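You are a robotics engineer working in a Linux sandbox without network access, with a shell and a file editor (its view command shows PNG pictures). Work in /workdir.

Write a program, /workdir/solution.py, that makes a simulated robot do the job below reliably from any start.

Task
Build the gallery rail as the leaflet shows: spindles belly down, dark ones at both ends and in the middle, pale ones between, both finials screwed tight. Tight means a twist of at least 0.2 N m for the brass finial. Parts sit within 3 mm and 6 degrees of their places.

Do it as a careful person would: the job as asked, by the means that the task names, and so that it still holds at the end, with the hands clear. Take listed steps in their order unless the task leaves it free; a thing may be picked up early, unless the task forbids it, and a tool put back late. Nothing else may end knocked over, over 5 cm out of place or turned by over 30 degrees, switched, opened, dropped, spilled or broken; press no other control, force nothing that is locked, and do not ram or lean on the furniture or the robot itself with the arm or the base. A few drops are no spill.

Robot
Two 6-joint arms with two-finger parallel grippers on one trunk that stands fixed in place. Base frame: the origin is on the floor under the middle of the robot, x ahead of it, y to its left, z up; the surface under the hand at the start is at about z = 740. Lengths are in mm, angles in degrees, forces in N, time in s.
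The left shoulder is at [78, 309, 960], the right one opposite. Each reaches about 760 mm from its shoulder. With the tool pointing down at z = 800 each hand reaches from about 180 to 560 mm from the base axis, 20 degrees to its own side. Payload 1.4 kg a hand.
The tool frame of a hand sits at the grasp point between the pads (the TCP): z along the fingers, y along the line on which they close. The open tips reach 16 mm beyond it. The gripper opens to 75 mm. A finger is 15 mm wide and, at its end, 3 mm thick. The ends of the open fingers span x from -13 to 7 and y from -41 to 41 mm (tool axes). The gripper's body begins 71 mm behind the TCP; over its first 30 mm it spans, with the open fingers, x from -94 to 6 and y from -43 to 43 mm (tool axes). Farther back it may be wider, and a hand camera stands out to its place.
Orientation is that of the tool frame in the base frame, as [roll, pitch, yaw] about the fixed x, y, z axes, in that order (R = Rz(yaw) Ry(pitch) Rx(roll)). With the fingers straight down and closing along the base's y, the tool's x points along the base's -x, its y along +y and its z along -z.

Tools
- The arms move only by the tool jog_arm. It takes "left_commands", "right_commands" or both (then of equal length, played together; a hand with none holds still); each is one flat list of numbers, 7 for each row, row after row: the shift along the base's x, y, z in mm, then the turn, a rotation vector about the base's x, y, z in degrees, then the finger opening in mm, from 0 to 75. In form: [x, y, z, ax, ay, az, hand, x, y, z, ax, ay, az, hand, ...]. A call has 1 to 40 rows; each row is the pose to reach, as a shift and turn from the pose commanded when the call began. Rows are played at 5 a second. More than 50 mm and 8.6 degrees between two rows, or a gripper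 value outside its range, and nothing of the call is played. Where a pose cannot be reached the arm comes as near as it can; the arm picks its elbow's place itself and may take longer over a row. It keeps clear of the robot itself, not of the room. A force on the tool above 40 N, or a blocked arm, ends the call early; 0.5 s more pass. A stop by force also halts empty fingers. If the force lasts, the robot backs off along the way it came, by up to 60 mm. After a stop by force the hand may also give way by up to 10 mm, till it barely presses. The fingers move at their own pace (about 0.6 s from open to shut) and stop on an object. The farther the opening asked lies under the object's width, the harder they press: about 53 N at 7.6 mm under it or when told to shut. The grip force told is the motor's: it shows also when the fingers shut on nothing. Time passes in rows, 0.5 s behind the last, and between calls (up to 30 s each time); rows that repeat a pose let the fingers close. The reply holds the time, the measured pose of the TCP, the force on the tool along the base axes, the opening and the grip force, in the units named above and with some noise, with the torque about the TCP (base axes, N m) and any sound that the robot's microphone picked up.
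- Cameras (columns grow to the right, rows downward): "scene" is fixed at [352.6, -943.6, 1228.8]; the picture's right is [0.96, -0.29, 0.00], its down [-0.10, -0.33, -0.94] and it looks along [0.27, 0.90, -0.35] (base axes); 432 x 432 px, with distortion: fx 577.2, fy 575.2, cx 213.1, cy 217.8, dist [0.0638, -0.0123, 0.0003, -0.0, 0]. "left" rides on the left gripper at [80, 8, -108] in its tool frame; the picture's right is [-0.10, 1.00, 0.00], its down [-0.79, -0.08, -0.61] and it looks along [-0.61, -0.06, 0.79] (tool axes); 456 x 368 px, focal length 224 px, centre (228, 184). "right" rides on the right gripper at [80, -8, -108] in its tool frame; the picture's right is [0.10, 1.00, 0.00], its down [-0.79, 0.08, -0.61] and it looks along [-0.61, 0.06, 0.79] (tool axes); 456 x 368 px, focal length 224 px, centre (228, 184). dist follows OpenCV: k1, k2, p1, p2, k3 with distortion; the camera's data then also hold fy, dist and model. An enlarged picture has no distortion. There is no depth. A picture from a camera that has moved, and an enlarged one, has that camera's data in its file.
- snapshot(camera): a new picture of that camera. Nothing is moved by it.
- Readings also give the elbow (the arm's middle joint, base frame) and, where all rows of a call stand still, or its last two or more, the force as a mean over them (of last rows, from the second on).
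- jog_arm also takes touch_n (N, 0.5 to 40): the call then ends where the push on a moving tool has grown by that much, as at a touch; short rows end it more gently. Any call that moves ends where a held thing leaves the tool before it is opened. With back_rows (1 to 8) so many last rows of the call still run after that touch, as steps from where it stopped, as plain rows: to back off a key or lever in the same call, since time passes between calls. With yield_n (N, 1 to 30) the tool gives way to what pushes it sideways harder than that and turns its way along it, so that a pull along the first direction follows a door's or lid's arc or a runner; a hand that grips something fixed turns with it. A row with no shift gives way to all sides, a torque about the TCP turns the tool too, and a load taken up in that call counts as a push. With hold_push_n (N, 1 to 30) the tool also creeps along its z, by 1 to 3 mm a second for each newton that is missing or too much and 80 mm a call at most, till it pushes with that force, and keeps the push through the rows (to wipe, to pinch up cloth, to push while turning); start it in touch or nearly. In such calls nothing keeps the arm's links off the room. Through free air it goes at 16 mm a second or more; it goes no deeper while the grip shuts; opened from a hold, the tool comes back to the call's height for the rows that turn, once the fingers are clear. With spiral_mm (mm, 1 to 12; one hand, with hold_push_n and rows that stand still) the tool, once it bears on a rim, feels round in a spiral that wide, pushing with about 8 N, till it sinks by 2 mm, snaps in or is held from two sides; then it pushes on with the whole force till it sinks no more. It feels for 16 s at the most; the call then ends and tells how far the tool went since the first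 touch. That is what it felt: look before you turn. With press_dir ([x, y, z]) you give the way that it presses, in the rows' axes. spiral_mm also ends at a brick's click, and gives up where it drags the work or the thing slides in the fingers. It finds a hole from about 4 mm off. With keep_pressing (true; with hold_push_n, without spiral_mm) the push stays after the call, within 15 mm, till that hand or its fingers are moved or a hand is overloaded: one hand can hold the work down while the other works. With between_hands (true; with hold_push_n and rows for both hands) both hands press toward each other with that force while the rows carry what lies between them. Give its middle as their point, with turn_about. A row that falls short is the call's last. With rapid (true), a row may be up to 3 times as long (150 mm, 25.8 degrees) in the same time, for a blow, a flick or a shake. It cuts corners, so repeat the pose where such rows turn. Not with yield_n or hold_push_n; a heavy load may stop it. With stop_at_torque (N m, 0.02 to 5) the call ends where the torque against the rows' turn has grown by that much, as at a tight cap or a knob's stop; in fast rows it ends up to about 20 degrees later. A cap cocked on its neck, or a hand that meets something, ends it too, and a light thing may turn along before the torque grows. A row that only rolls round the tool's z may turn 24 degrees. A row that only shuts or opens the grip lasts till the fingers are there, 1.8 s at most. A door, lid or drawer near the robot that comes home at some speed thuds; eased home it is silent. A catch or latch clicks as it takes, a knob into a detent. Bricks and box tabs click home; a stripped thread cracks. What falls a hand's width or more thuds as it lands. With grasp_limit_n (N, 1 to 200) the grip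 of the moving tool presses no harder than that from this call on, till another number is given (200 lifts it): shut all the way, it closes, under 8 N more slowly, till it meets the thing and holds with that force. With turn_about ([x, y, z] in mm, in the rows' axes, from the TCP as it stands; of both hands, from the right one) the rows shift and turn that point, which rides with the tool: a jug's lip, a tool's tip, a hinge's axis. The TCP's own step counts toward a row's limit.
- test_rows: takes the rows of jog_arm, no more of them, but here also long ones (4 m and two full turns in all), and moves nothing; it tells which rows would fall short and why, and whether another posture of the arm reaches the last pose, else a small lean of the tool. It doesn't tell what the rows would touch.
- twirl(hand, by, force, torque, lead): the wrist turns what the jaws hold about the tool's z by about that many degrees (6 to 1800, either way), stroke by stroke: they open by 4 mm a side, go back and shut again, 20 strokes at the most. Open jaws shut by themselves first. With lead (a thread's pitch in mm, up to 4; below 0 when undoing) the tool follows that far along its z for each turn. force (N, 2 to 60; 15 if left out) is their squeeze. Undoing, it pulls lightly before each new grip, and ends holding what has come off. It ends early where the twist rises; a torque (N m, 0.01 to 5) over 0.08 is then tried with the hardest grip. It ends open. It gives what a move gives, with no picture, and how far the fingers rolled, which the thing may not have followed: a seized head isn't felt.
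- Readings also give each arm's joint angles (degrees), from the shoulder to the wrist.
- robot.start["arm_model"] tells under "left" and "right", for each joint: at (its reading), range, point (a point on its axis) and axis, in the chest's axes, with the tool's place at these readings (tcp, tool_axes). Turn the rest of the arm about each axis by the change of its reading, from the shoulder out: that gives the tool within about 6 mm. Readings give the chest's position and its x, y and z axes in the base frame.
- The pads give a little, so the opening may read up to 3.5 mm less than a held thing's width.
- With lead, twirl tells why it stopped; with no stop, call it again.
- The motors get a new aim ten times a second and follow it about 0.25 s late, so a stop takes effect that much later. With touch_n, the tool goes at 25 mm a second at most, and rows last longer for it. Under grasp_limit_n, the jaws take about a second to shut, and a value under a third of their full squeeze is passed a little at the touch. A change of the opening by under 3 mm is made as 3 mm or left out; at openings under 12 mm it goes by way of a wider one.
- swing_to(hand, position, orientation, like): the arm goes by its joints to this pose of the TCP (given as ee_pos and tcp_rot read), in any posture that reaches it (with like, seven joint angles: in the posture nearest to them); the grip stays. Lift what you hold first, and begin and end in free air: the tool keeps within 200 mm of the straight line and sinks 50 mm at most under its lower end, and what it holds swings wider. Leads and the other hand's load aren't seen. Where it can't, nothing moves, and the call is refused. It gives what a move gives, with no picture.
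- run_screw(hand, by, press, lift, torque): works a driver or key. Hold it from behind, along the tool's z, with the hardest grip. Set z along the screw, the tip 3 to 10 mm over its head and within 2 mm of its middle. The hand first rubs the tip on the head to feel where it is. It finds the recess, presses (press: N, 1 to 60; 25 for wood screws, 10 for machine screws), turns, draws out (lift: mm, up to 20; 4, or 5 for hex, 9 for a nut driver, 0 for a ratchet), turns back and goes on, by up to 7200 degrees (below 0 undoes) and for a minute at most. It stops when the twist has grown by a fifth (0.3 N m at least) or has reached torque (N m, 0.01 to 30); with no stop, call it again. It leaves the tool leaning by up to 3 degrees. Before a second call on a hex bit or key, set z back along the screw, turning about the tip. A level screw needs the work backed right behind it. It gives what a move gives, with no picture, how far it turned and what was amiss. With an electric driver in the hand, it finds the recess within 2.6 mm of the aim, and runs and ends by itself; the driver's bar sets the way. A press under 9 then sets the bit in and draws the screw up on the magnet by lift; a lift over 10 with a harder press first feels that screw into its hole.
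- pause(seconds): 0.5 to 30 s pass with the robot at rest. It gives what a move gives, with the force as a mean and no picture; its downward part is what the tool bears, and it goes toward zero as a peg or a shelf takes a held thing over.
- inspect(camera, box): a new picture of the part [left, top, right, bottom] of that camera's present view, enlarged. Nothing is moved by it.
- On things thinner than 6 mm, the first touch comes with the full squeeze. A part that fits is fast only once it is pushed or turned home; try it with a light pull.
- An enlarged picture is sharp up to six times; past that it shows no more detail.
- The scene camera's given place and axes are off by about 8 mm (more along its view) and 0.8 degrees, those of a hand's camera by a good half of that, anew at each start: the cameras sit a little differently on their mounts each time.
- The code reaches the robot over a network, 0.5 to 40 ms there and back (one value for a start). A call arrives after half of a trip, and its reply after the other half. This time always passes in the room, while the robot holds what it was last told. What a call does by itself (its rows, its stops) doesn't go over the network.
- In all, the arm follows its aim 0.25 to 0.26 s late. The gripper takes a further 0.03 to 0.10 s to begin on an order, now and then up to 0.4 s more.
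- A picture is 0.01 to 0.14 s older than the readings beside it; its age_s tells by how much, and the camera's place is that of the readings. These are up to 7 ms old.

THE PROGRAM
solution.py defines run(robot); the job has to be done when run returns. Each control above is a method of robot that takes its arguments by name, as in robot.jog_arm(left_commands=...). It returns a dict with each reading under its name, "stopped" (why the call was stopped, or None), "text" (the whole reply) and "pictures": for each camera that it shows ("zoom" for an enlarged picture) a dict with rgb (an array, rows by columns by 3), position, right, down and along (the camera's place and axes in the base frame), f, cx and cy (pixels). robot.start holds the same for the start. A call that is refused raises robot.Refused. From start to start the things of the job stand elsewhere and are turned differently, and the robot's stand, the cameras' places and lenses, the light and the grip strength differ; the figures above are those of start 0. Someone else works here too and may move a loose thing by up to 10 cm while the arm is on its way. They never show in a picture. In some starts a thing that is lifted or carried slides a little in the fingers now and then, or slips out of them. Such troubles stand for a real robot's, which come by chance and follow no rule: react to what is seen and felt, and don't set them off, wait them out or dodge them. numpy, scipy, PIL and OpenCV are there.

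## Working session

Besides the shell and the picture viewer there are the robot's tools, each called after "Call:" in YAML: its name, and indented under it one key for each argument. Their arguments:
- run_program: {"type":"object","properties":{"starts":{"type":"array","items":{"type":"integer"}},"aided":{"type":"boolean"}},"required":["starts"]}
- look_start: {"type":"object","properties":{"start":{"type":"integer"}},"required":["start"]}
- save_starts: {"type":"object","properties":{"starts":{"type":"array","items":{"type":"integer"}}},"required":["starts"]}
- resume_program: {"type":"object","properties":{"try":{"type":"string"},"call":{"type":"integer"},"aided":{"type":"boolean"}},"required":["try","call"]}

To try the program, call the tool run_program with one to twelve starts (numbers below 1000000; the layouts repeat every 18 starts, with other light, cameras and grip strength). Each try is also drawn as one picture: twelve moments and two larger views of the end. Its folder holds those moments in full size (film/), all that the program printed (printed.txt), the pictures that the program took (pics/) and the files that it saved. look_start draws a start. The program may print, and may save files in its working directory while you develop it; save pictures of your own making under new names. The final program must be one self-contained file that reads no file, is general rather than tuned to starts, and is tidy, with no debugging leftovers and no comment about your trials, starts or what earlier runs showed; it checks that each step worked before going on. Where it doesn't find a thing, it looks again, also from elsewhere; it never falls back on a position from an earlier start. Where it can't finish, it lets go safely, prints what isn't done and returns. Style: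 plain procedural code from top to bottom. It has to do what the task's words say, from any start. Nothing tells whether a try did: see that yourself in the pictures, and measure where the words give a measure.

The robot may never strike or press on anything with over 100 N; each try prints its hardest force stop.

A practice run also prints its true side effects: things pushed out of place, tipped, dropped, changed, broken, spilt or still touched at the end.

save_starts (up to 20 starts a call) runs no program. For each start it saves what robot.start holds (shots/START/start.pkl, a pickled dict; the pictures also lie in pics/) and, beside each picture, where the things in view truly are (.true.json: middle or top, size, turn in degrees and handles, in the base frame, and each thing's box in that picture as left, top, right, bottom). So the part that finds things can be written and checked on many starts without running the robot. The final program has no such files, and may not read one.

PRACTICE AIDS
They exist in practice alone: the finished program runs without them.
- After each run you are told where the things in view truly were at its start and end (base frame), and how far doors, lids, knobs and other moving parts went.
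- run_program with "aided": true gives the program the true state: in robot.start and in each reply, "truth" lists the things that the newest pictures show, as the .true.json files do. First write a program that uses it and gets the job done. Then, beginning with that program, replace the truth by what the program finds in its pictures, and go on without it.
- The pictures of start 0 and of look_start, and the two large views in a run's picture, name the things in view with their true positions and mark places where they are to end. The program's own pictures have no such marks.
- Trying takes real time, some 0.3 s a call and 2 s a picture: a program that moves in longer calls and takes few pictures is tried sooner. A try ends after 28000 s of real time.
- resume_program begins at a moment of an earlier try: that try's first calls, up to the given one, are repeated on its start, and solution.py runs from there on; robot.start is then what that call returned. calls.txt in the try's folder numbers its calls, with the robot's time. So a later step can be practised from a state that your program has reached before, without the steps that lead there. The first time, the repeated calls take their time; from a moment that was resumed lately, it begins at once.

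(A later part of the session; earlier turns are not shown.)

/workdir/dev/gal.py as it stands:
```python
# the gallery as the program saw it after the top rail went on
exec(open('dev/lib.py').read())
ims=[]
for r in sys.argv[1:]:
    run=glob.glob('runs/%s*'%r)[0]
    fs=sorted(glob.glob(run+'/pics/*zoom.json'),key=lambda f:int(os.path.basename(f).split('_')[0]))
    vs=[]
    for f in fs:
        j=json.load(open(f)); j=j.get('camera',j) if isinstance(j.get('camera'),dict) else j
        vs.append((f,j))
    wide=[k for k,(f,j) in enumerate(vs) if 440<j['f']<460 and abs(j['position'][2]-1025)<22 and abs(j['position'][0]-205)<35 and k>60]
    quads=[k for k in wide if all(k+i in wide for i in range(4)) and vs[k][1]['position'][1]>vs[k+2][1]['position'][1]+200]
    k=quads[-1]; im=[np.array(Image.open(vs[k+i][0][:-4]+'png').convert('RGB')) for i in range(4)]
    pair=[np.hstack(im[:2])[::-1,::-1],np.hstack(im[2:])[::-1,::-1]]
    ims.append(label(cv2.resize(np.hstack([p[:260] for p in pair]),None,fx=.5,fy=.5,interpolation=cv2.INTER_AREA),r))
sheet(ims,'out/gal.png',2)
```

Call:
run_program:
  starts: [6313,126000,234006,342008,450010,558014,666015,774016,882017,990013,31417,271829]

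```text
start 6313: the program ran to its end; ended at 1613 s after 1315 calls; force stops 0; side effects: none; picture: runs/059_start6313/film.png
truly, at the start (base frame, mm): bottom rail middle [556.0, -9.0, 798.0], turned -83.0 degrees; top rail middle [430.0, -68.0, 747.0], turned -92.0 degrees; end post middle [547.0, 436.0, 775.0], turned -161.0 degrees; end post middle [301.0, -78.0, 775.0], turned -9.0 degrees; dark spindle middle [429.0, 330.0, 797.0], turned -102.0 degrees; pale spindle middle [472.0, 321.0, 797.0], turned -102.0 degrees; pale spindle middle [616.0, -295.0, 797.0], turned -93.0 degrees; dark spindle middle [572.0, -292.0, 797.0], turned -93.0 degrees; dark spindle middle [515.0, 311.0, 797.0], turned -102.0 degrees; pale spindle middle [528.0, -290.0, 797.0], turned -93.0 degrees; pale spindle middle [558.0, 302.0, 797.0], turned -102.0 degrees; dark spindle middle [660.0, -298.0, 797.0], turned -93.0 degrees; brass finial middle [351.0, 298.0, 753.0], turned -47.0 degrees; brass finial middle [487.0, -404.0, 757.0], turned -66.0 degrees; spindle block middle [494.0, 316.0, 751.0], turned -102.0 degrees
truly, at the end (base frame, mm): bottom rail middle [433.0, 38.0, 798.0], turned -92.0 degrees; top rail middle [434.0, 37.0, 837.0], turned -92.0 degrees; end post middle [442.0, 252.0, 795.0], turned -177.0 degrees; end post middle [424.0, -177.0, 795.0], turned -28.0 degrees; dark spindle middle [440.0, 204.0, 795.0], turned -119.0 degrees; pale spindle middle [438.0, 157.0, 795.0], turned -119.0 degrees; pale spindle middle [430.0, -34.0, 795.0], turned -68.0 degrees; dark spindle middle [427.0, -130.0, 795.0], turned -94.0 degrees; dark spindle middle [435.0, 61.0, 795.0], turned -134.0 degrees; pale spindle middle [429.0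, -82.0, 795.0], turned -65.0 degrees; pale spindle middle [437.0, 109.0, 795.0], turned -134.0 degrees; dark spindle middle [433.0, 14.0, 795.0], turned -36.0 degrees; brass finial middle [442.0, 252.0, 861.0], turned 59.0 degrees; brass finial middle [425.0, -177.0, 861.0], turned 25.0 degrees; spindle block middle [491.0, 316.0, 751.0], turned -102.0 degrees; spindle block middle [591.0, -293.0, 751.0], turned -94.0 degrees
Looking again: a finial isn't where it was.
The gallery rail is built, and both finials are tight.

start 126000: the program ran to its end; ended at 1714 s after 1392 calls; force stops 0; side effects: none; picture: runs/059_start126000/film.png
truly, at the start (base frame, mm): bottom rail middle [662.0, -15.0, 798.0], turned -96.0 degrees; top rail middle [555.0, 2.0, 747.0], turned -94.0 degrees; end post middle [400.0, 56.0, 775.0], turned 37.0 degrees; end post middle [445.0, -205.0, 775.0], turned 162.0 degrees; dark spindle middle [478.0, 302.0, 797.0], turned -88.0 degrees; pale spindle middle [522.0, 304.0, 797.0], turned -88.0 degrees; pale spindle middle [521.0, -308.0, 797.0], turned -89.0 degrees; dark spindle middle [477.0, -309.0, 797.0], turned -89.0 degrees; dark spindle middle [566.0, 306.0, 797.0], turned -88.0 degrees; pale spindle middle [433.0, -310.0, 797.0], turned -89.0 degrees; pale spindle middle [609.0, 307.0, 797.0], turned -88.0 degrees; dark spindle middle [565.0, -307.0, 797.0], turned -89.0 degrees; brass finial middle [551.0, 377.0, 753.0], turned 33.0 degrees; brass finial middle [696.0, -361.0, 757.0], turned -68.0 degrees; spindle block middle [544.0, 305.0, 751.0], turned -88.0 degrees; spindle block middle [499.0, -308.0, 751.0], turned -89.0 degrees
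truly, at the end (base frame, mm): bottom rail middle [446.0, 8.0, 798.0], turned -91.0 degrees; top rail middle [446.0, 7.0, 837.0], turned -91.0 degrees; end post middle [450.0, 223.0, 795.0], turned 125.0 degrees; end post middle [443.0, -206.0, 795.0], turned 172.0 degrees; dark spindle middle [448.0, 175.0, 795.0], turned -103.0 degrees; pale spindle middle [448.0, 127.0, 795.0], turned -119.0 degrees; pale spindle middle [445.0, -64.0, 795.0], turned -55.0 degrees; dark spindle middle [444.0, -159.0, 795.0], turned -77.0 degrees; dark spindle middle [447.0, 32.0, 795.0], turned -133.0 degrees; pale spindle middle [444.0, -111.0, 795.0], turned -61.0 degrees; pale spindle middle [447.0, 80.0, 795.0], turned -118.0 degrees; dark spindle middle [446.0, -16.0, 795.0], turned -57.0 degrees; brass finial middle [449.0, 223.0, 861.0], turned 31.0 degrees; brass finial middle [443.0, -207.0, 861.0], turned 135.0 degrees; spindle block middle [496.0, -308.0, 751.0], turned -89.0 degrees; spindle block middle [542.0, 306.0, 751.0], turned -87.0 degrees
The gallery rail is built, and both finials are tight.

start 234006: the program ran to its end; ended at 1465 s after 1173 calls; force stops 0; side effects: none; picture: runs/059_start234006/film.png
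truly, at the start (base frame, mm): bottom rail middle [552.0, -20.0, 798.0], turned -85.0 degrees; top rail middle [437.0, 10.0, 747.0], turned -100.0 degrees; end post middle [315.0, 289.0, 775.0], turned 29.0 degrees; end post middle [774.0, -261.0, 775.0], turned -41.0 degrees; dark spindle middle [467.0, 308.0, 797.0], turned -92.0 degrees; pale spindle middle [511.0, 307.0, 797.0], turned -92.0 degrees; pale spindle middle [535.0, -316.0, 797.0], turned -88.0 degrees; dark spindle middle [491.0, -317.0, 797.0], turned -88.0 degrees; dark spindle middle [555.0, 306.0, 797.0], turned -92.0 degrees; pale spindle middle [447.0, -319.0, 797.0], turned -88.0 degrees; pale spindle middle [599.0, 304.0, 797.0], turned -92.0 degrees; dark spindle middle [579.0, -314.0, 797.0], turned -88.0 degrees; brass finial middle [478.0, 390.0, 753.0], turned 48.0 degrees; brass finial middle [519.0, -445.0, 757.0], turned -61.0 degrees; spindle block middle [513.0, -317.0, 751.0], turned -88.0 degrees; spindle block middle [533.0, 306.0, 751.0], turned -92.0 degrees
truly, at the end (base frame, mm): bottom rail middle [443.0, 7.0, 798.0], turned -91.0 degrees; top rail middle [443.0, 7.0, 837.0], turned -91.0 degrees; end post middle [445.0, 222.0, 795.0], turned 49.0 degrees; end post middle [441.0, -207.0, 795.0], turned -27.0 degrees; dark spindle middle [445.0, 174.0, 795.0], turned -107.0 degrees; pale spindle middle [445.0, 127.0, 795.0], turned -123.0 degrees; pale spindle middle [442.0, -65.0, 795.0], turned -58.0 degrees; dark spindle middle [441.0, -160.0, 795.0], turned -70.0 degrees; dark spindle middle [443.0, 31.0, 795.0], turned -122.0 degrees; pale spindle middle [442.0, -112.0, 795.0], turned -58.0 degrees; pale spindle middle [444.0, 79.0, 795.0], turned -123.0 degrees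; dark spindle middle [443.0, -17.0, 795.0], turned -55.0 degrees; brass finial middle [446.0, 222.0, 861.0], turned 44.0 degrees; brass finial middle [440.0, -208.0, 861.0], turned 160.0 degrees; spindle block middle [511.0, -317.0, 751.0], turned -88.0 degrees; spindle block middle [531.0, 306.0, 751.0], turned -92.0 degrees
The gallery rail is built, and both finials are tight.

start 342008: the program ran to its end; ended at 1524 s after 1279 calls; force stops 0; side effects: none; picture: runs/059_start342008/film.png
truly, at the start (base frame, mm): bottom rail middle [546.0, 29.0, 798.0], turned -85.0 degrees; top rail middle [432.0, -1.0, 747.0], turned -95.0 degrees; end post middle [533.0, 372.0, 775.0], turned 49.0 degrees; end post middle [673.0, -270.0, 775.0], turned 128.0 degrees; dark spindle middle [464.0, 310.0, 797.0], turned -90.0 degrees; pale spindle middle [508.0, 310.0, 797.0], turned -90.0 degrees; pale spindle middle [535.0, -337.0, 797.0], turned -89.0 degrees; dark spindle middle [491.0, -337.0, 797.0], turned -89.0 degrees; dark spindle middle [552.0, 310.0, 797.0], turned -90.0 degrees; pale spindle middle [447.0, -338.0, 797.0], turned -89.0 degrees; pale spindle middle [596.0, 310.0, 797.0], turned -90.0 degrees; dark spindle middle [579.0, -336.0, 797.0], turned -89.0 degrees; brass finial middle [466.0, 404.0, 753.0], turned 62.0 degrees; brass finial middle [506.0, -417.0, 753.0], turned -61.0 degrees; spindle block middle [530.0, 310.0, 751.0], turned -90.0 degrees; spindle block middle [513.0, -337.0, 751.0], turned -89.0 degrees
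truly, at the end (base frame, mm): bottom rail middle [442.0, -34.0, 798.0], turned -91.0 degrees; top rail middle [442.0, -35.0, 837.0], turned -91.0 degrees; end post middle [446.0, 181.0, 795.0], turned 17.0 degrees; end post middle [437.0, -249.0, 795.0], turned 128.0 degrees; pale spindle middle [441.0, -106.0, 795.0], turned -58.0 degrees; dark spindle middle [439.0, -202.0, 795.0], turned -72.0 degrees; dark spindle middle [443.0, -10.0, 795.0], turned -120.0 degrees; pale spindle middle [440.0, -154.0, 795.0], turned -74.0 degrees; pale spindle middle [444.0, 37.0, 795.0], turned -121.0 degrees; brass finial middle [446.0, 181.0, 861.0], turned 30.0 degrees; brass finial middle [437.0, -249.0, 861.0], turned 17.0 degrees; spindle block middle [512.0, -337.0, 751.0], turned -89.0 degrees; spindle block middle [528.0, 310.0, 751.0], turned -90.0 degrees
The gallery rail is built, and both finials are tight.

start 450010: the program ran to its end; ended at 1528 s after 1214 calls; force stops 0; side effects: none; picture: runs/059_start450010/film.png
truly, at the start (base frame, mm): bottom rail middle [572.0, 119.0, 798.0], turned -95.0 degrees; top rail middle [417.0, 97.0, 747.0], turned -95.0 degrees; end post middle [658.0, 475.0, 775.0], turned -123.0 degrees; end post middle [602.0, -350.0, 775.0], turned -3.0 degrees; dark spindle middle [369.0, 414.0, 797.0], turned -87.0 degrees; pale spindle middle [413.0, 417.0, 797.0], turned -87.0 degrees; pale spindle middle [441.0, -211.0, 797.0], turned -82.0 degrees; dark spindle middle [398.0, -217.0, 797.0], turned -82.0 degrees; dark spindle middle [457.0, 419.0, 797.0], turned -87.0 degrees; pale spindle middle [354.0, -223.0, 797.0], turned -82.0 degrees; pale spindle middle [501.0, 422.0, 797.0], turned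 -87.0 degrees; dark spindle middle [485.0, -204.0, 797.0], turned -82.0 degrees; brass finial middle [492.0, 485.0, 753.0], turned 19.0 degrees; brass finial middle [450.0, -323.0, 757.0], turned -99.0 degrees; spindle block middle [420.0, -214.0, 751.0], turned -82.0 degrees; spindle block middle [435.0, 418.0, 751.0], turned -87.0 degrees
truly, at the end (base frame, mm): bottom rail middle [443.0, 99.0, 798.0], turned -90.0 degrees; top rail middle [442.0, 98.0, 837.0], turned -90.0 degrees; end post middle [442.0, -117.0, 795.0], turned 26.0 degrees; dark spindle middle [443.0, 266.0, 795.0], turned -103.0 degrees; pale spindle middle [443.0, 218.0, 795.0], turned -118.0 degrees; pale spindle middle [442.0, 27.0, 795.0], turned -55.0 degrees; dark spindle middle [442.0, -69.0, 795.0], turned -68.0 degrees; dark spindle middle [443.0, 122.0, 795.0], turned -133.0 degrees; pale spindle middle [442.0, -21.0, 795.0], turned -68.0 degrees; pale spindle middle [443.0, 170.0, 795.0], turned -118.0 degrees; dark spindle middle [443.0, 75.0, 795.0], turned -53.0 degrees; brass finial middle [444.0, 314.0, 861.0], turned 14.0 degrees; brass finial middle [441.0, -116.0, 861.0], turned 109.0 degrees; spindle block middle [432.0, 418.0, 751.0], turned -87.0 degrees; spindle block middle [416.0, -214.0, 751.0], turned -82.0 degrees
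The gallery rail is built, and both finials are tight.

start 558014: the program ran to its end; ended at 1577 s after 1303 calls; force stops 0; side effects: none; picture: runs/059_start558014/film.png
truly, at the start (base frame, mm): bottom rail middle [567.0, -82.0, 798.0], turned -88.0 degrees; top rail middle [429.0, -81.0, 747.0], turned -85.0 degrees; end post middle [500.0, 103.0, 775.0], turned 178.0 degrees; end post middle [267.0, -395.0, 775.0], turned -167.0 degrees; dark spindle middle [440.0, 205.0, 797.0], turned -92.0 degrees; pale spindle middle [484.0, 203.0, 797.0], turned -92.0 degrees; pale spindle middle [590.0, -388.0, 797.0], turned -87.0 degrees; dark spindle middle [546.0, -390.0, 797.0], turned -87.0 degrees; dark spindle middle [528.0, 202.0, 797.0], turned -92.0 degrees; pale spindle middle [502.0, -392.0, 797.0], turned -87.0 degrees; pale spindle middle [572.0, 201.0, 797.0], turned -92.0 degrees; dark spindle middle [634.0, -386.0, 797.0], turned -87.0 degrees; brass finial middle [400.0, 311.0, 753.0], turned 95.0 degrees; brass finial middle [581.0, -525.0, 757.0], turned -52.0 degrees; spindle block middle [506.0, 203.0, 751.0], turned -92.0 degrees
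truly, at the end (base frame, mm): bottom rail middle [436.0, -105.0, 798.0], turned -90.0 degrees; top rail middle [436.0, -106.0, 837.0], turned -90.0 degrees; end post middle [436.0, 109.0, 795.0], turned 173.0 degrees; end post middle [434.0, -320.0, 795.0], turned -112.0 degrees; dark spindle middle [436.0, 62.0, 795.0], turned -107.0 degrees; pale spindle middle [436.0, 14.0, 795.0], turned -122.0 degrees; pale spindle middle [435.0, -177.0, 795.0], turned -58.0 degrees; dark spindle middle [435.0, -273.0, 795.0], turned -76.0 degrees; dark spindle middle [436.0, -82.0, 795.0], turned -124.0 degrees; pale spindle middle [435.0, -225.0, 795.0], turned -58.0 degrees; pale spindle middle [436.0, -34.0, 795.0], turned -123.0 degrees; dark spindle middle [436.0, -130.0, 795.0], turned -58.0 degrees; brass finial middle [436.0, 110.0, 861.0], turned 14.0 degrees; brass finial middle [435.0, -320.0, 861.0], turned 163.0 degrees; spindle block middle [565.0, -389.0, 751.0], turned -87.0 degrees; spindle block middle [504.0, 203.0, 751.0], turned -92.0 degrees
The gallery rail is built, and both finials are tight.

start 666015: the program ran to its end; ended at 1412 s after 1196 calls; force stops 0; side effects: none; picture: runs/059_start666015/film.png
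truly, at the start (base frame, mm): bottom rail middle [569.0, -10.0, 798.0], turned -94.0 degrees; top rail middle [475.0, -13.0, 747.0], turned -85.0 degrees; end post middle [661.0, 477.0, 775.0], turned 175.0 degrees; end post middle [737.0, -379.0, 775.0], turned -160.0 degrees; dark spindle middle [379.0, 285.0, 797.0], turned -76.0 degrees; pale spindle middle [422.0, 295.0, 797.0], turned -76.0 degrees; pale spindle middle [501.0, -322.0, 797.0], turned -97.0 degrees; dark spindle middle [457.0, -316.0, 797.0], turned -97.0 degrees; dark spindle middle [464.0, 306.0, 797.0], turned -76.0 degrees; pale spindle middle [413.0, -311.0, 797.0], turned -97.0 degrees; pale spindle middle [507.0, 317.0, 797.0], turned -76.0 degrees; dark spindle middle [544.0, -327.0, 797.0], turned -97.0 degrees; brass finial middle [520.0, 391.0, 757.0], turned -59.0 degrees; brass finial middle [518.0, -405.0, 757.0], turned -85.0 degrees; spindle block middle [443.0, 301.0, 751.0], turned -76.0 degrees; spindle block middle [479.0, -319.0, 751.0], turned -97.0 degrees
truly, at the end (base frame, mm): bottom rail middle [435.0, -11.0, 798.0], turned -90.0 degrees; top rail middle [435.0, -12.0, 837.0], turned -90.0 degrees; end post middle [435.0, 204.0, 795.0], turned 145.0 degrees; end post middle [436.0, -226.0, 795.0], turned -143.0 degrees; dark spindle middle [434.0, 156.0, 795.0], turned -90.0 degrees; pale spindle middle [434.0, 108.0, 795.0], turned -105.0 degrees; pale spindle middle [435.0, -83.0, 795.0], turned -66.0 degrees; dark spindle middle [435.0, -178.0, 795.0], turned -79.0 degrees; dark spindle middle [435.0, 13.0, 795.0], turned -122.0 degrees; pale spindle middle [435.0, -131.0, 795.0], turned -65.0 degrees; pale spindle middle [435.0, 61.0, 795.0], turned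 -105.0 degrees; dark spindle middle [435.0, -35.0, 795.0], turned -55.0 degrees; brass finial middle [434.0, 204.0, 861.0], turned 131.0 degrees; brass finial middle [435.0, -226.0, 861.0], turned 140.0 degrees; spindle block middle [441.0, 300.0, 751.0], turned -76.0 degrees; spindle block middle [477.0, -319.0, 751.0], turned -97.0 degrees
The gallery rail is built, and both finials are tight.

start 774016: the program ran to its end; ended at 1454 s after 1193 calls; force stops 0; side effects: none; picture: runs/059_start774016/film.png
truly, at the start (base frame, mm): bottom rail middle [570.0, -35.0, 798.0], turned 96.0 degrees; top rail middle [402.0, -31.0, 747.0], turned -92.0 degrees; end post middle [668.0, 71.0, 775.0], turned 106.0 degrees; end post middle [710.0, -394.0, 775.0], turned 21.0 degrees; dark spindle middle [443.0, 258.0, 797.0], turned -82.0 degrees; pale spindle middle [487.0, 264.0, 797.0], turned -82.0 degrees; pale spindle middle [488.0, -367.0, 797.0], turned -80.0 degrees; dark spindle middle [445.0, -375.0, 797.0], turned -80.0 degrees; dark spindle middle [530.0, 270.0, 797.0], turned -82.0 degrees; pale spindle middle [401.0, -383.0, 797.0], turned -80.0 degrees; pale spindle middle [574.0, 276.0, 797.0], turned -82.0 degrees; dark spindle middle [531.0, -359.0, 797.0], turned -80.0 degrees; brass finial middle [458.0, 371.0, 757.0], turned -69.0 degrees; brass finial middle [395.0, -464.0, 753.0], turned -75.0 degrees; spindle block middle [466.0, -371.0, 751.0], turned -80.0 degrees; spindle block middle [508.0, 267.0, 751.0], turned -82.0 degrees
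truly, at the end (base frame, mm): bottom rail middle [431.0, -46.0, 798.0], turned 90.0 degrees; top rail middle [431.0, -46.0, 837.0], turned -90.0 degrees; end post middle [430.0, 169.0, 795.0], turned 106.0 degrees; end post middle [432.0, -260.0, 795.0], turned 26.0 degrees; dark spindle middle [431.0, 121.0, 795.0], turned -97.0 degrees; pale spindle middle [430.0, 74.0, 795.0], turned -100.0 degrees; pale spindle middle [431.0, -117.0, 795.0], turned -30.0 degrees; dark spindle middle [431.0, -213.0, 795.0], turned -50.0 degrees; dark spindle middle [431.0, -22.0, 795.0], turned -113.0 degrees; pale spindle middle [431.0, -165.0, 795.0], turned -46.0 degrees; pale spindle middle [431.0, 26.0, 795.0], turned -125.0 degrees; dark spindle middle [431.0, -70.0, 795.0], turned -35.0 degrees; brass finial middle [430.0, 169.0, 861.0], turned 137.0 degrees; brass finial middle [431.0, -261.0, 861.0], turned -18.0 degrees; spindle block middle [464.0, -371.0, 751.0], turned -79.0 degrees; spindle block middle [505.0, 266.0, 751.0], turned -82.0 degrees
The gallery rail is built, and both finials are tight.

start 882017: the program ran to its end; ended at 1523 s after 1240 calls; force stops 0; side effects: none; picture: runs/059_start882017/film.png
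truly, at the start (base frame, mm): bottom rail middle [552.0, -31.0, 798.0], turned -95.0 degrees; top rail middle [419.0, -43.0, 747.0], turned -88.0 degrees; end post middle [645.0, 76.0, 775.0], turned -135.0 degrees; end post middle [259.0, -303.0, 775.0], turned 174.0 degrees; dark spindle middle [401.0, 290.0, 797.0], turned -94.0 degrees; pale spindle middle [445.0, 287.0, 797.0], turned -94.0 degrees; pale spindle middle [538.0, -346.0, 797.0], turned -87.0 degrees; dark spindle middle [494.0, -348.0, 797.0], turned -87.0 degrees; dark spindle middle [489.0, 284.0, 797.0], turned -94.0 degrees; pale spindle middle [450.0, -350.0, 797.0], turned -87.0 degrees; pale spindle middle [533.0, 281.0, 797.0], turned -94.0 degrees; dark spindle middle [582.0, -344.0, 797.0], turned -87.0 degrees; brass finial middle [584.0, 383.0, 753.0], turned -80.0 degrees; brass finial middle [446.0, -428.0, 753.0], turned -64.0 degrees; spindle block middle [467.0, 286.0, 751.0], turned -94.0 degrees; spindle block middle [516.0, -347.0, 751.0], turned -87.0 degrees
truly, at the end (base frame, mm): bottom rail middle [430.0, -7.0, 798.0], turned -92.0 degrees; top rail middle [430.0, -7.0, 837.0], turned -91.0 degrees; end post middle [436.0, 208.0, 795.0], turned -129.0 degrees; end post middle [424.0, -222.0, 795.0], turned -99.0 degrees; dark spindle middle [434.0, 160.0, 795.0], turned -111.0 degrees; pale spindle middle [428.0, -79.0, 795.0], turned -58.0 degrees; dark spindle middle [425.0, -174.0, 795.0], turned -74.0 degrees; dark spindle middle [431.0, 17.0, 795.0], turned -125.0 degrees; pale spindle middle [426.0, -126.0, 795.0], turned -58.0 degrees; pale spindle middle [432.0, 65.0, 795.0], turned -126.0 degrees; dark spindle middle [429.0, -31.0, 795.0], turned -58.0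 degrees; brass finial middle [436.0, 208.0, 861.0], turned 39.0 degrees; brass finial middle [424.0, -222.0, 861.0], turned -12.0 degrees; spindle block middle [465.0, 285.0, 751.0], turned -94.0 degrees; spindle block middle [514.0, -346.0, 751.0], turned -88.0 degrees
The gallery rail is built, and both finials are tight.

start 990013: the program ran to its end; ended at 1462 s after 1179 calls; force stops 0; side effects: none; picture: runs/059_start990013/film.png
truly, at the start (base frame, mm): bottom rail middle [556.0, -9.0, 798.0], turned -83.0 degrees; top rail middle [430.0, -68.0, 747.0], turned -92.0 degrees; end post middle [547.0, 436.0, 775.0], turned -161.0 degrees; end post middle [301.0, -78.0, 775.0], turned -9.0 degrees; dark spindle middle [429.0, 330.0, 797.0], turned -102.0 degrees; pale spindle middle [472.0, 321.0, 797.0], turned -102.0 degrees; pale spindle middle [616.0, -295.0, 797.0], turned -93.0 degrees; dark spindle middle [572.0, -292.0, 797.0], turned -93.0 degrees; dark spindle middle [515.0, 311.0, 797.0], turned -102.0 degrees; pale spindle middle [528.0, -290.0, 797.0], turned -93.0 degrees; pale spindle middle [558.0, 302.0, 797.0], turned -102.0 degrees; dark spindle middle [660.0, -298.0, 797.0], turned -93.0 degrees; brass finial middle [351.0, 298.0, 753.0], turned -47.0 degrees; brass finial middle [487.0, -404.0, 757.0], turned -66.0 degrees; spindle block middle [494.0, 316.0, 751.0], turned -102.0 degrees
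truly, at the end (base frame, mm): bottom rail middle [441.0, 32.0, 798.0], turned -89.0 degrees; top rail middle [441.0, 32.0, 837.0], turned -89.0 degrees; end post middle [440.0, 247.0, 795.0], turned 171.0 degrees; end post middle [444.0, -183.0, 795.0], turned -25.0 degrees; dark spindle middle [440.0, 199.0, 795.0], turned -117.0 degrees; pale spindle middle [440.0, 152.0, 795.0], turned -117.0 degrees; pale spindle middle [442.0, -40.0, 795.0], turned -64.0 degrees; dark spindle middle [443.0, -135.0, 795.0], turned -91.0 degrees; dark spindle middle [441.0, 56.0, 795.0], turned -131.0 degrees; pale spindle middle [443.0, -87.0, 795.0], turned -78.0 degrees; pale spindle middle [441.0, 104.0, 795.0], turned -131.0 degrees; dark spindle middle [442.0, 8.0, 795.0], turned -64.0 degrees; brass finial middle [439.0, 247.0, 861.0], turned 51.0 degrees; brass finial middle [444.0, -183.0, 861.0], turned 153.0 degrees; spindle block middle [492.0, 317.0, 751.0], turned -102.0 degrees; spindle block middle [593.0, -294.0, 751.0], turned -94.0 degrees
The gallery rail is built, and both finials are tight.

start 31417: the program ran to its end; ended at 1532 s after 1266 calls; force stops 0; side effects: none; picture: runs/059_start31417/film.png
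truly, at the start (base frame, mm): bottom rail middle [599.0, -46.0, 798.0], turned -96.0 degrees; top rail middle [435.0, -55.0, 747.0], turned -89.0 degrees; end post middle [505.0, 189.0, 775.0], turned -50.0 degrees; end post middle [365.0, -156.0, 775.0], turned 176.0 degrees; dark spindle middle [522.0, 255.0, 797.0], turned -85.0 degrees; pale spindle middle [566.0, 259.0, 797.0], turned -85.0 degrees; pale spindle middle [581.0, -352.0, 797.0], turned -96.0 degrees; dark spindle middle [538.0, -347.0, 797.0], turned -96.0 degrees; dark spindle middle [609.0, 263.0, 797.0], turned -85.0 degrees; pale spindle middle [494.0, -343.0, 797.0], turned -96.0 degrees; pale spindle middle [653.0, 267.0, 797.0], turned -85.0 degrees; dark spindle middle [625.0, -357.0, 797.0], turned -96.0 degrees; brass finial middle [499.0, 374.0, 757.0], turned -56.0 degrees; brass finial middle [507.0, -430.0, 757.0], turned -89.0 degrees; spindle block middle [588.0, 261.0, 751.0], turned -85.0 degrees; spindle block middle [560.0, -350.0, 751.0], turned -96.0 degrees
truly, at the end (base frame, mm): bottom rail middle [423.0, -30.0, 798.0], turned -90.0 degrees; top rail middle [423.0, -31.0, 837.0], turned -90.0 degrees; end post middle [421.0, 185.0, 795.0], turned -37.0 degrees; end post middle [425.0, -245.0, 795.0], turned 158.0 degrees; dark spindle middle [422.0, 137.0, 795.0], turned -96.0 degrees; pale spindle middle [422.0, 89.0, 795.0], turned -113.0 degrees; pale spindle middle [423.0, -102.0, 795.0], turned -67.0 degrees; dark spindle middle [424.0, -198.0, 795.0], turned -81.0 degrees; dark spindle middle [422.0, -6.0, 795.0], turned -128.0 degrees; pale spindle middle [423.0, -150.0, 795.0], turned -66.0 degrees; pale spindle middle [422.0, 41.0, 795.0], turned -117.0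 degrees; dark spindle middle [423.0, -54.0, 795.0], turned -67.0 degrees; brass finial middle [422.0, 185.0, 861.0], turned 147.0 degrees; brass finial middle [424.0, -245.0, 861.0], turned 115.0 degrees; spindle block middle [557.0, -349.0, 751.0], turned -96.0 degrees
The gallery rail is built, and both finials are tight.

start 271829: the program ran to its end; ended at 1585 s after 1287 calls; force stops 0; side effects: none; picture: runs/059_start271829/film.png
truly, at the start (base frame, mm): bottom rail middle [538.0, 24.0, 798.0], turned -86.0 degrees; top rail middle [402.0, 0.0, 747.0], turned -97.0 degrees; end post middle [286.0, 433.0, 775.0], turned -43.0 degrees; end post middle [640.0, -233.0, 775.0], turned 41.0 degrees; dark spindle middle [464.0, 310.0, 797.0], turned -90.0 degrees; pale spindle middle [508.0, 310.0, 797.0], turned -90.0 degrees; pale spindle middle [519.0, -297.0, 797.0], turned -95.0 degrees; dark spindle middle [475.0, -293.0, 797.0], turned -95.0 degrees; dark spindle middle [552.0, 310.0, 797.0], turned -90.0 degrees; pale spindle middle [431.0, -288.0, 797.0], turned -95.0 degrees; pale spindle middle [596.0, 310.0, 797.0], turned -90.0 degrees; dark spindle middle [562.0, -301.0, 797.0], turned -95.0 degrees; brass finial middle [498.0, 423.0, 753.0], turned 69.0 degrees; brass finial middle [567.0, -410.0, 753.0], turned 152.0 degrees; spindle block middle [530.0, 310.0, 751.0], turned -90.0 degrees; spindle block middle [497.0, -295.0, 751.0], turned -95.0 degrees
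truly, at the end (base frame, mm): bottom rail middle [430.0, 1.0, 798.0], turned -90.0 degrees; top rail middle [430.0, 0.0, 837.0], turned -90.0 degrees; end post middle [430.0, 216.0, 795.0], turned -103.0 degrees; end post middle [431.0, -214.0, 795.0], turned 55.0 degrees; dark spindle middle [429.0, 168.0, 795.0], turned -105.0 degrees; pale spindle middle [430.0, 120.0, 795.0], turned -121.0 degrees; pale spindle middle [430.0, -71.0, 795.0], turned -66.0 degrees; dark spindle middle [430.0, -166.0, 795.0], turned -81.0 degrees; dark spindle middle [430.0, 25.0, 795.0], turned -119.0 degrees; pale spindle middle [430.0, -119.0, 795.0], turned -66.0 degrees; pale spindle middle [430.0, 73.0, 795.0], turned -121.0 degrees; dark spindle middle [430.0, -23.0, 795.0], turned -66.0 degrees; brass finial middle [429.0, 216.0, 861.0], turned 24.0 degrees; brass finial middle [430.0, -214.0, 861.0], turned 6.0 degrees; spindle block middle [494.0, -295.0, 751.0], turned -95.0 degrees; spindle block middle [526.0, 310.0, 751.0], turned -90.0 degrees
The gallery rail is built, and both finials are tight.
```

```bash
cd /workdir; md5sum solution.py; python3 dev/gal.py 059_start342008 059_start450010 059_start882017 059_start6313; ls runs/059_start342008/film
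```

```text
9c4ab4c2ab61a0caaf149661160e645c  solution.py
00_0s.png
01_52s.png
02_91s.png
03_173s.png
04_240s.png
05_368s.png
06_509s.png
07_737s.png
08_864s.png
09_1065s.png
10_1246s.png
11_1524s.png
```

View /workdir/out/gal.png

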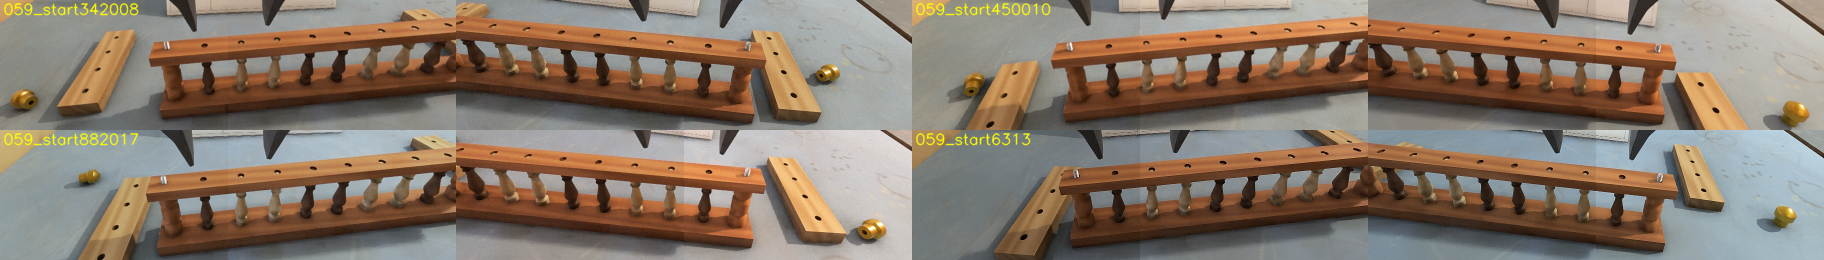

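View /workdir/runs/059_start342008/film.png

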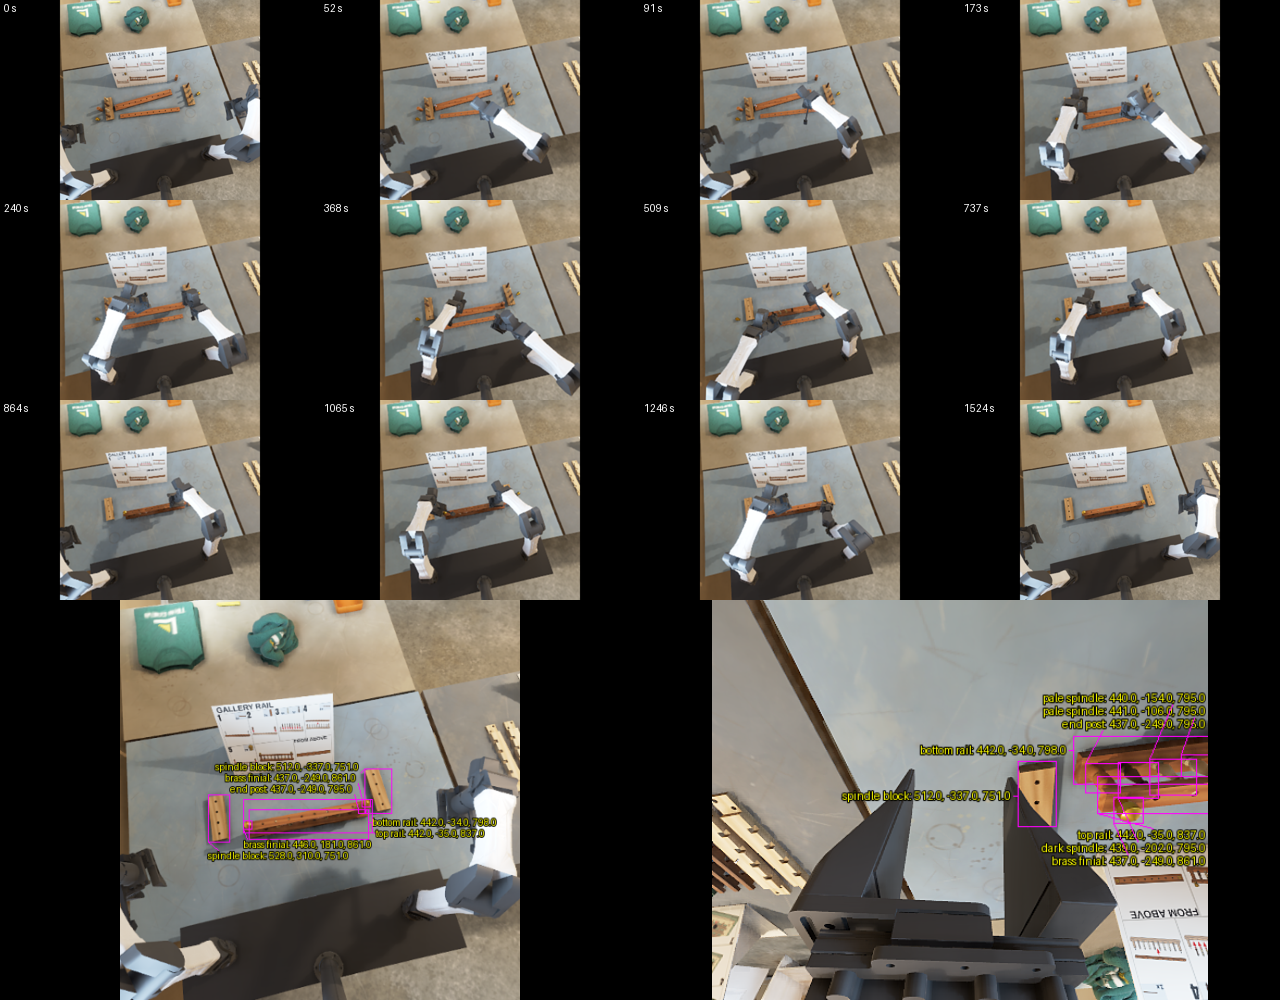

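```bash
cd /workdir; cmp solution.py runs/059_start271829/solution.py && echo same file; grep -n 'open(\|pickle\|truth\|print(\|^import\|^from\|sleep' solution.py; grep -n -i '#.*\(trial\|start [0-9]\|earlier run\|debug\|todo\)' solution.py; cat runs/059_start*/printed.txt | sort | uniq -c
```

```text
same file
5:from the hand cameras. Lengths are in mm, angles in degrees; a pose is (position, rotation).
7:import collections
8:import itertools
10:import cv2
11:import numpy as np
12:from scipy import ndimage
13:from scipy.spatial.transform import Rotation
2329:            print(f"Looking again: {trouble}.")
2336:        print(f"The hands aren't clear: {trouble}.")
2338:    print("Not done: " + ", ".join(undone) + "." if undone else "The gallery rail is built, and both finials are tight.")
      1 Looking again: a finial isn't where it was.
     12 The gallery rail is built, and both finials are tight.
```

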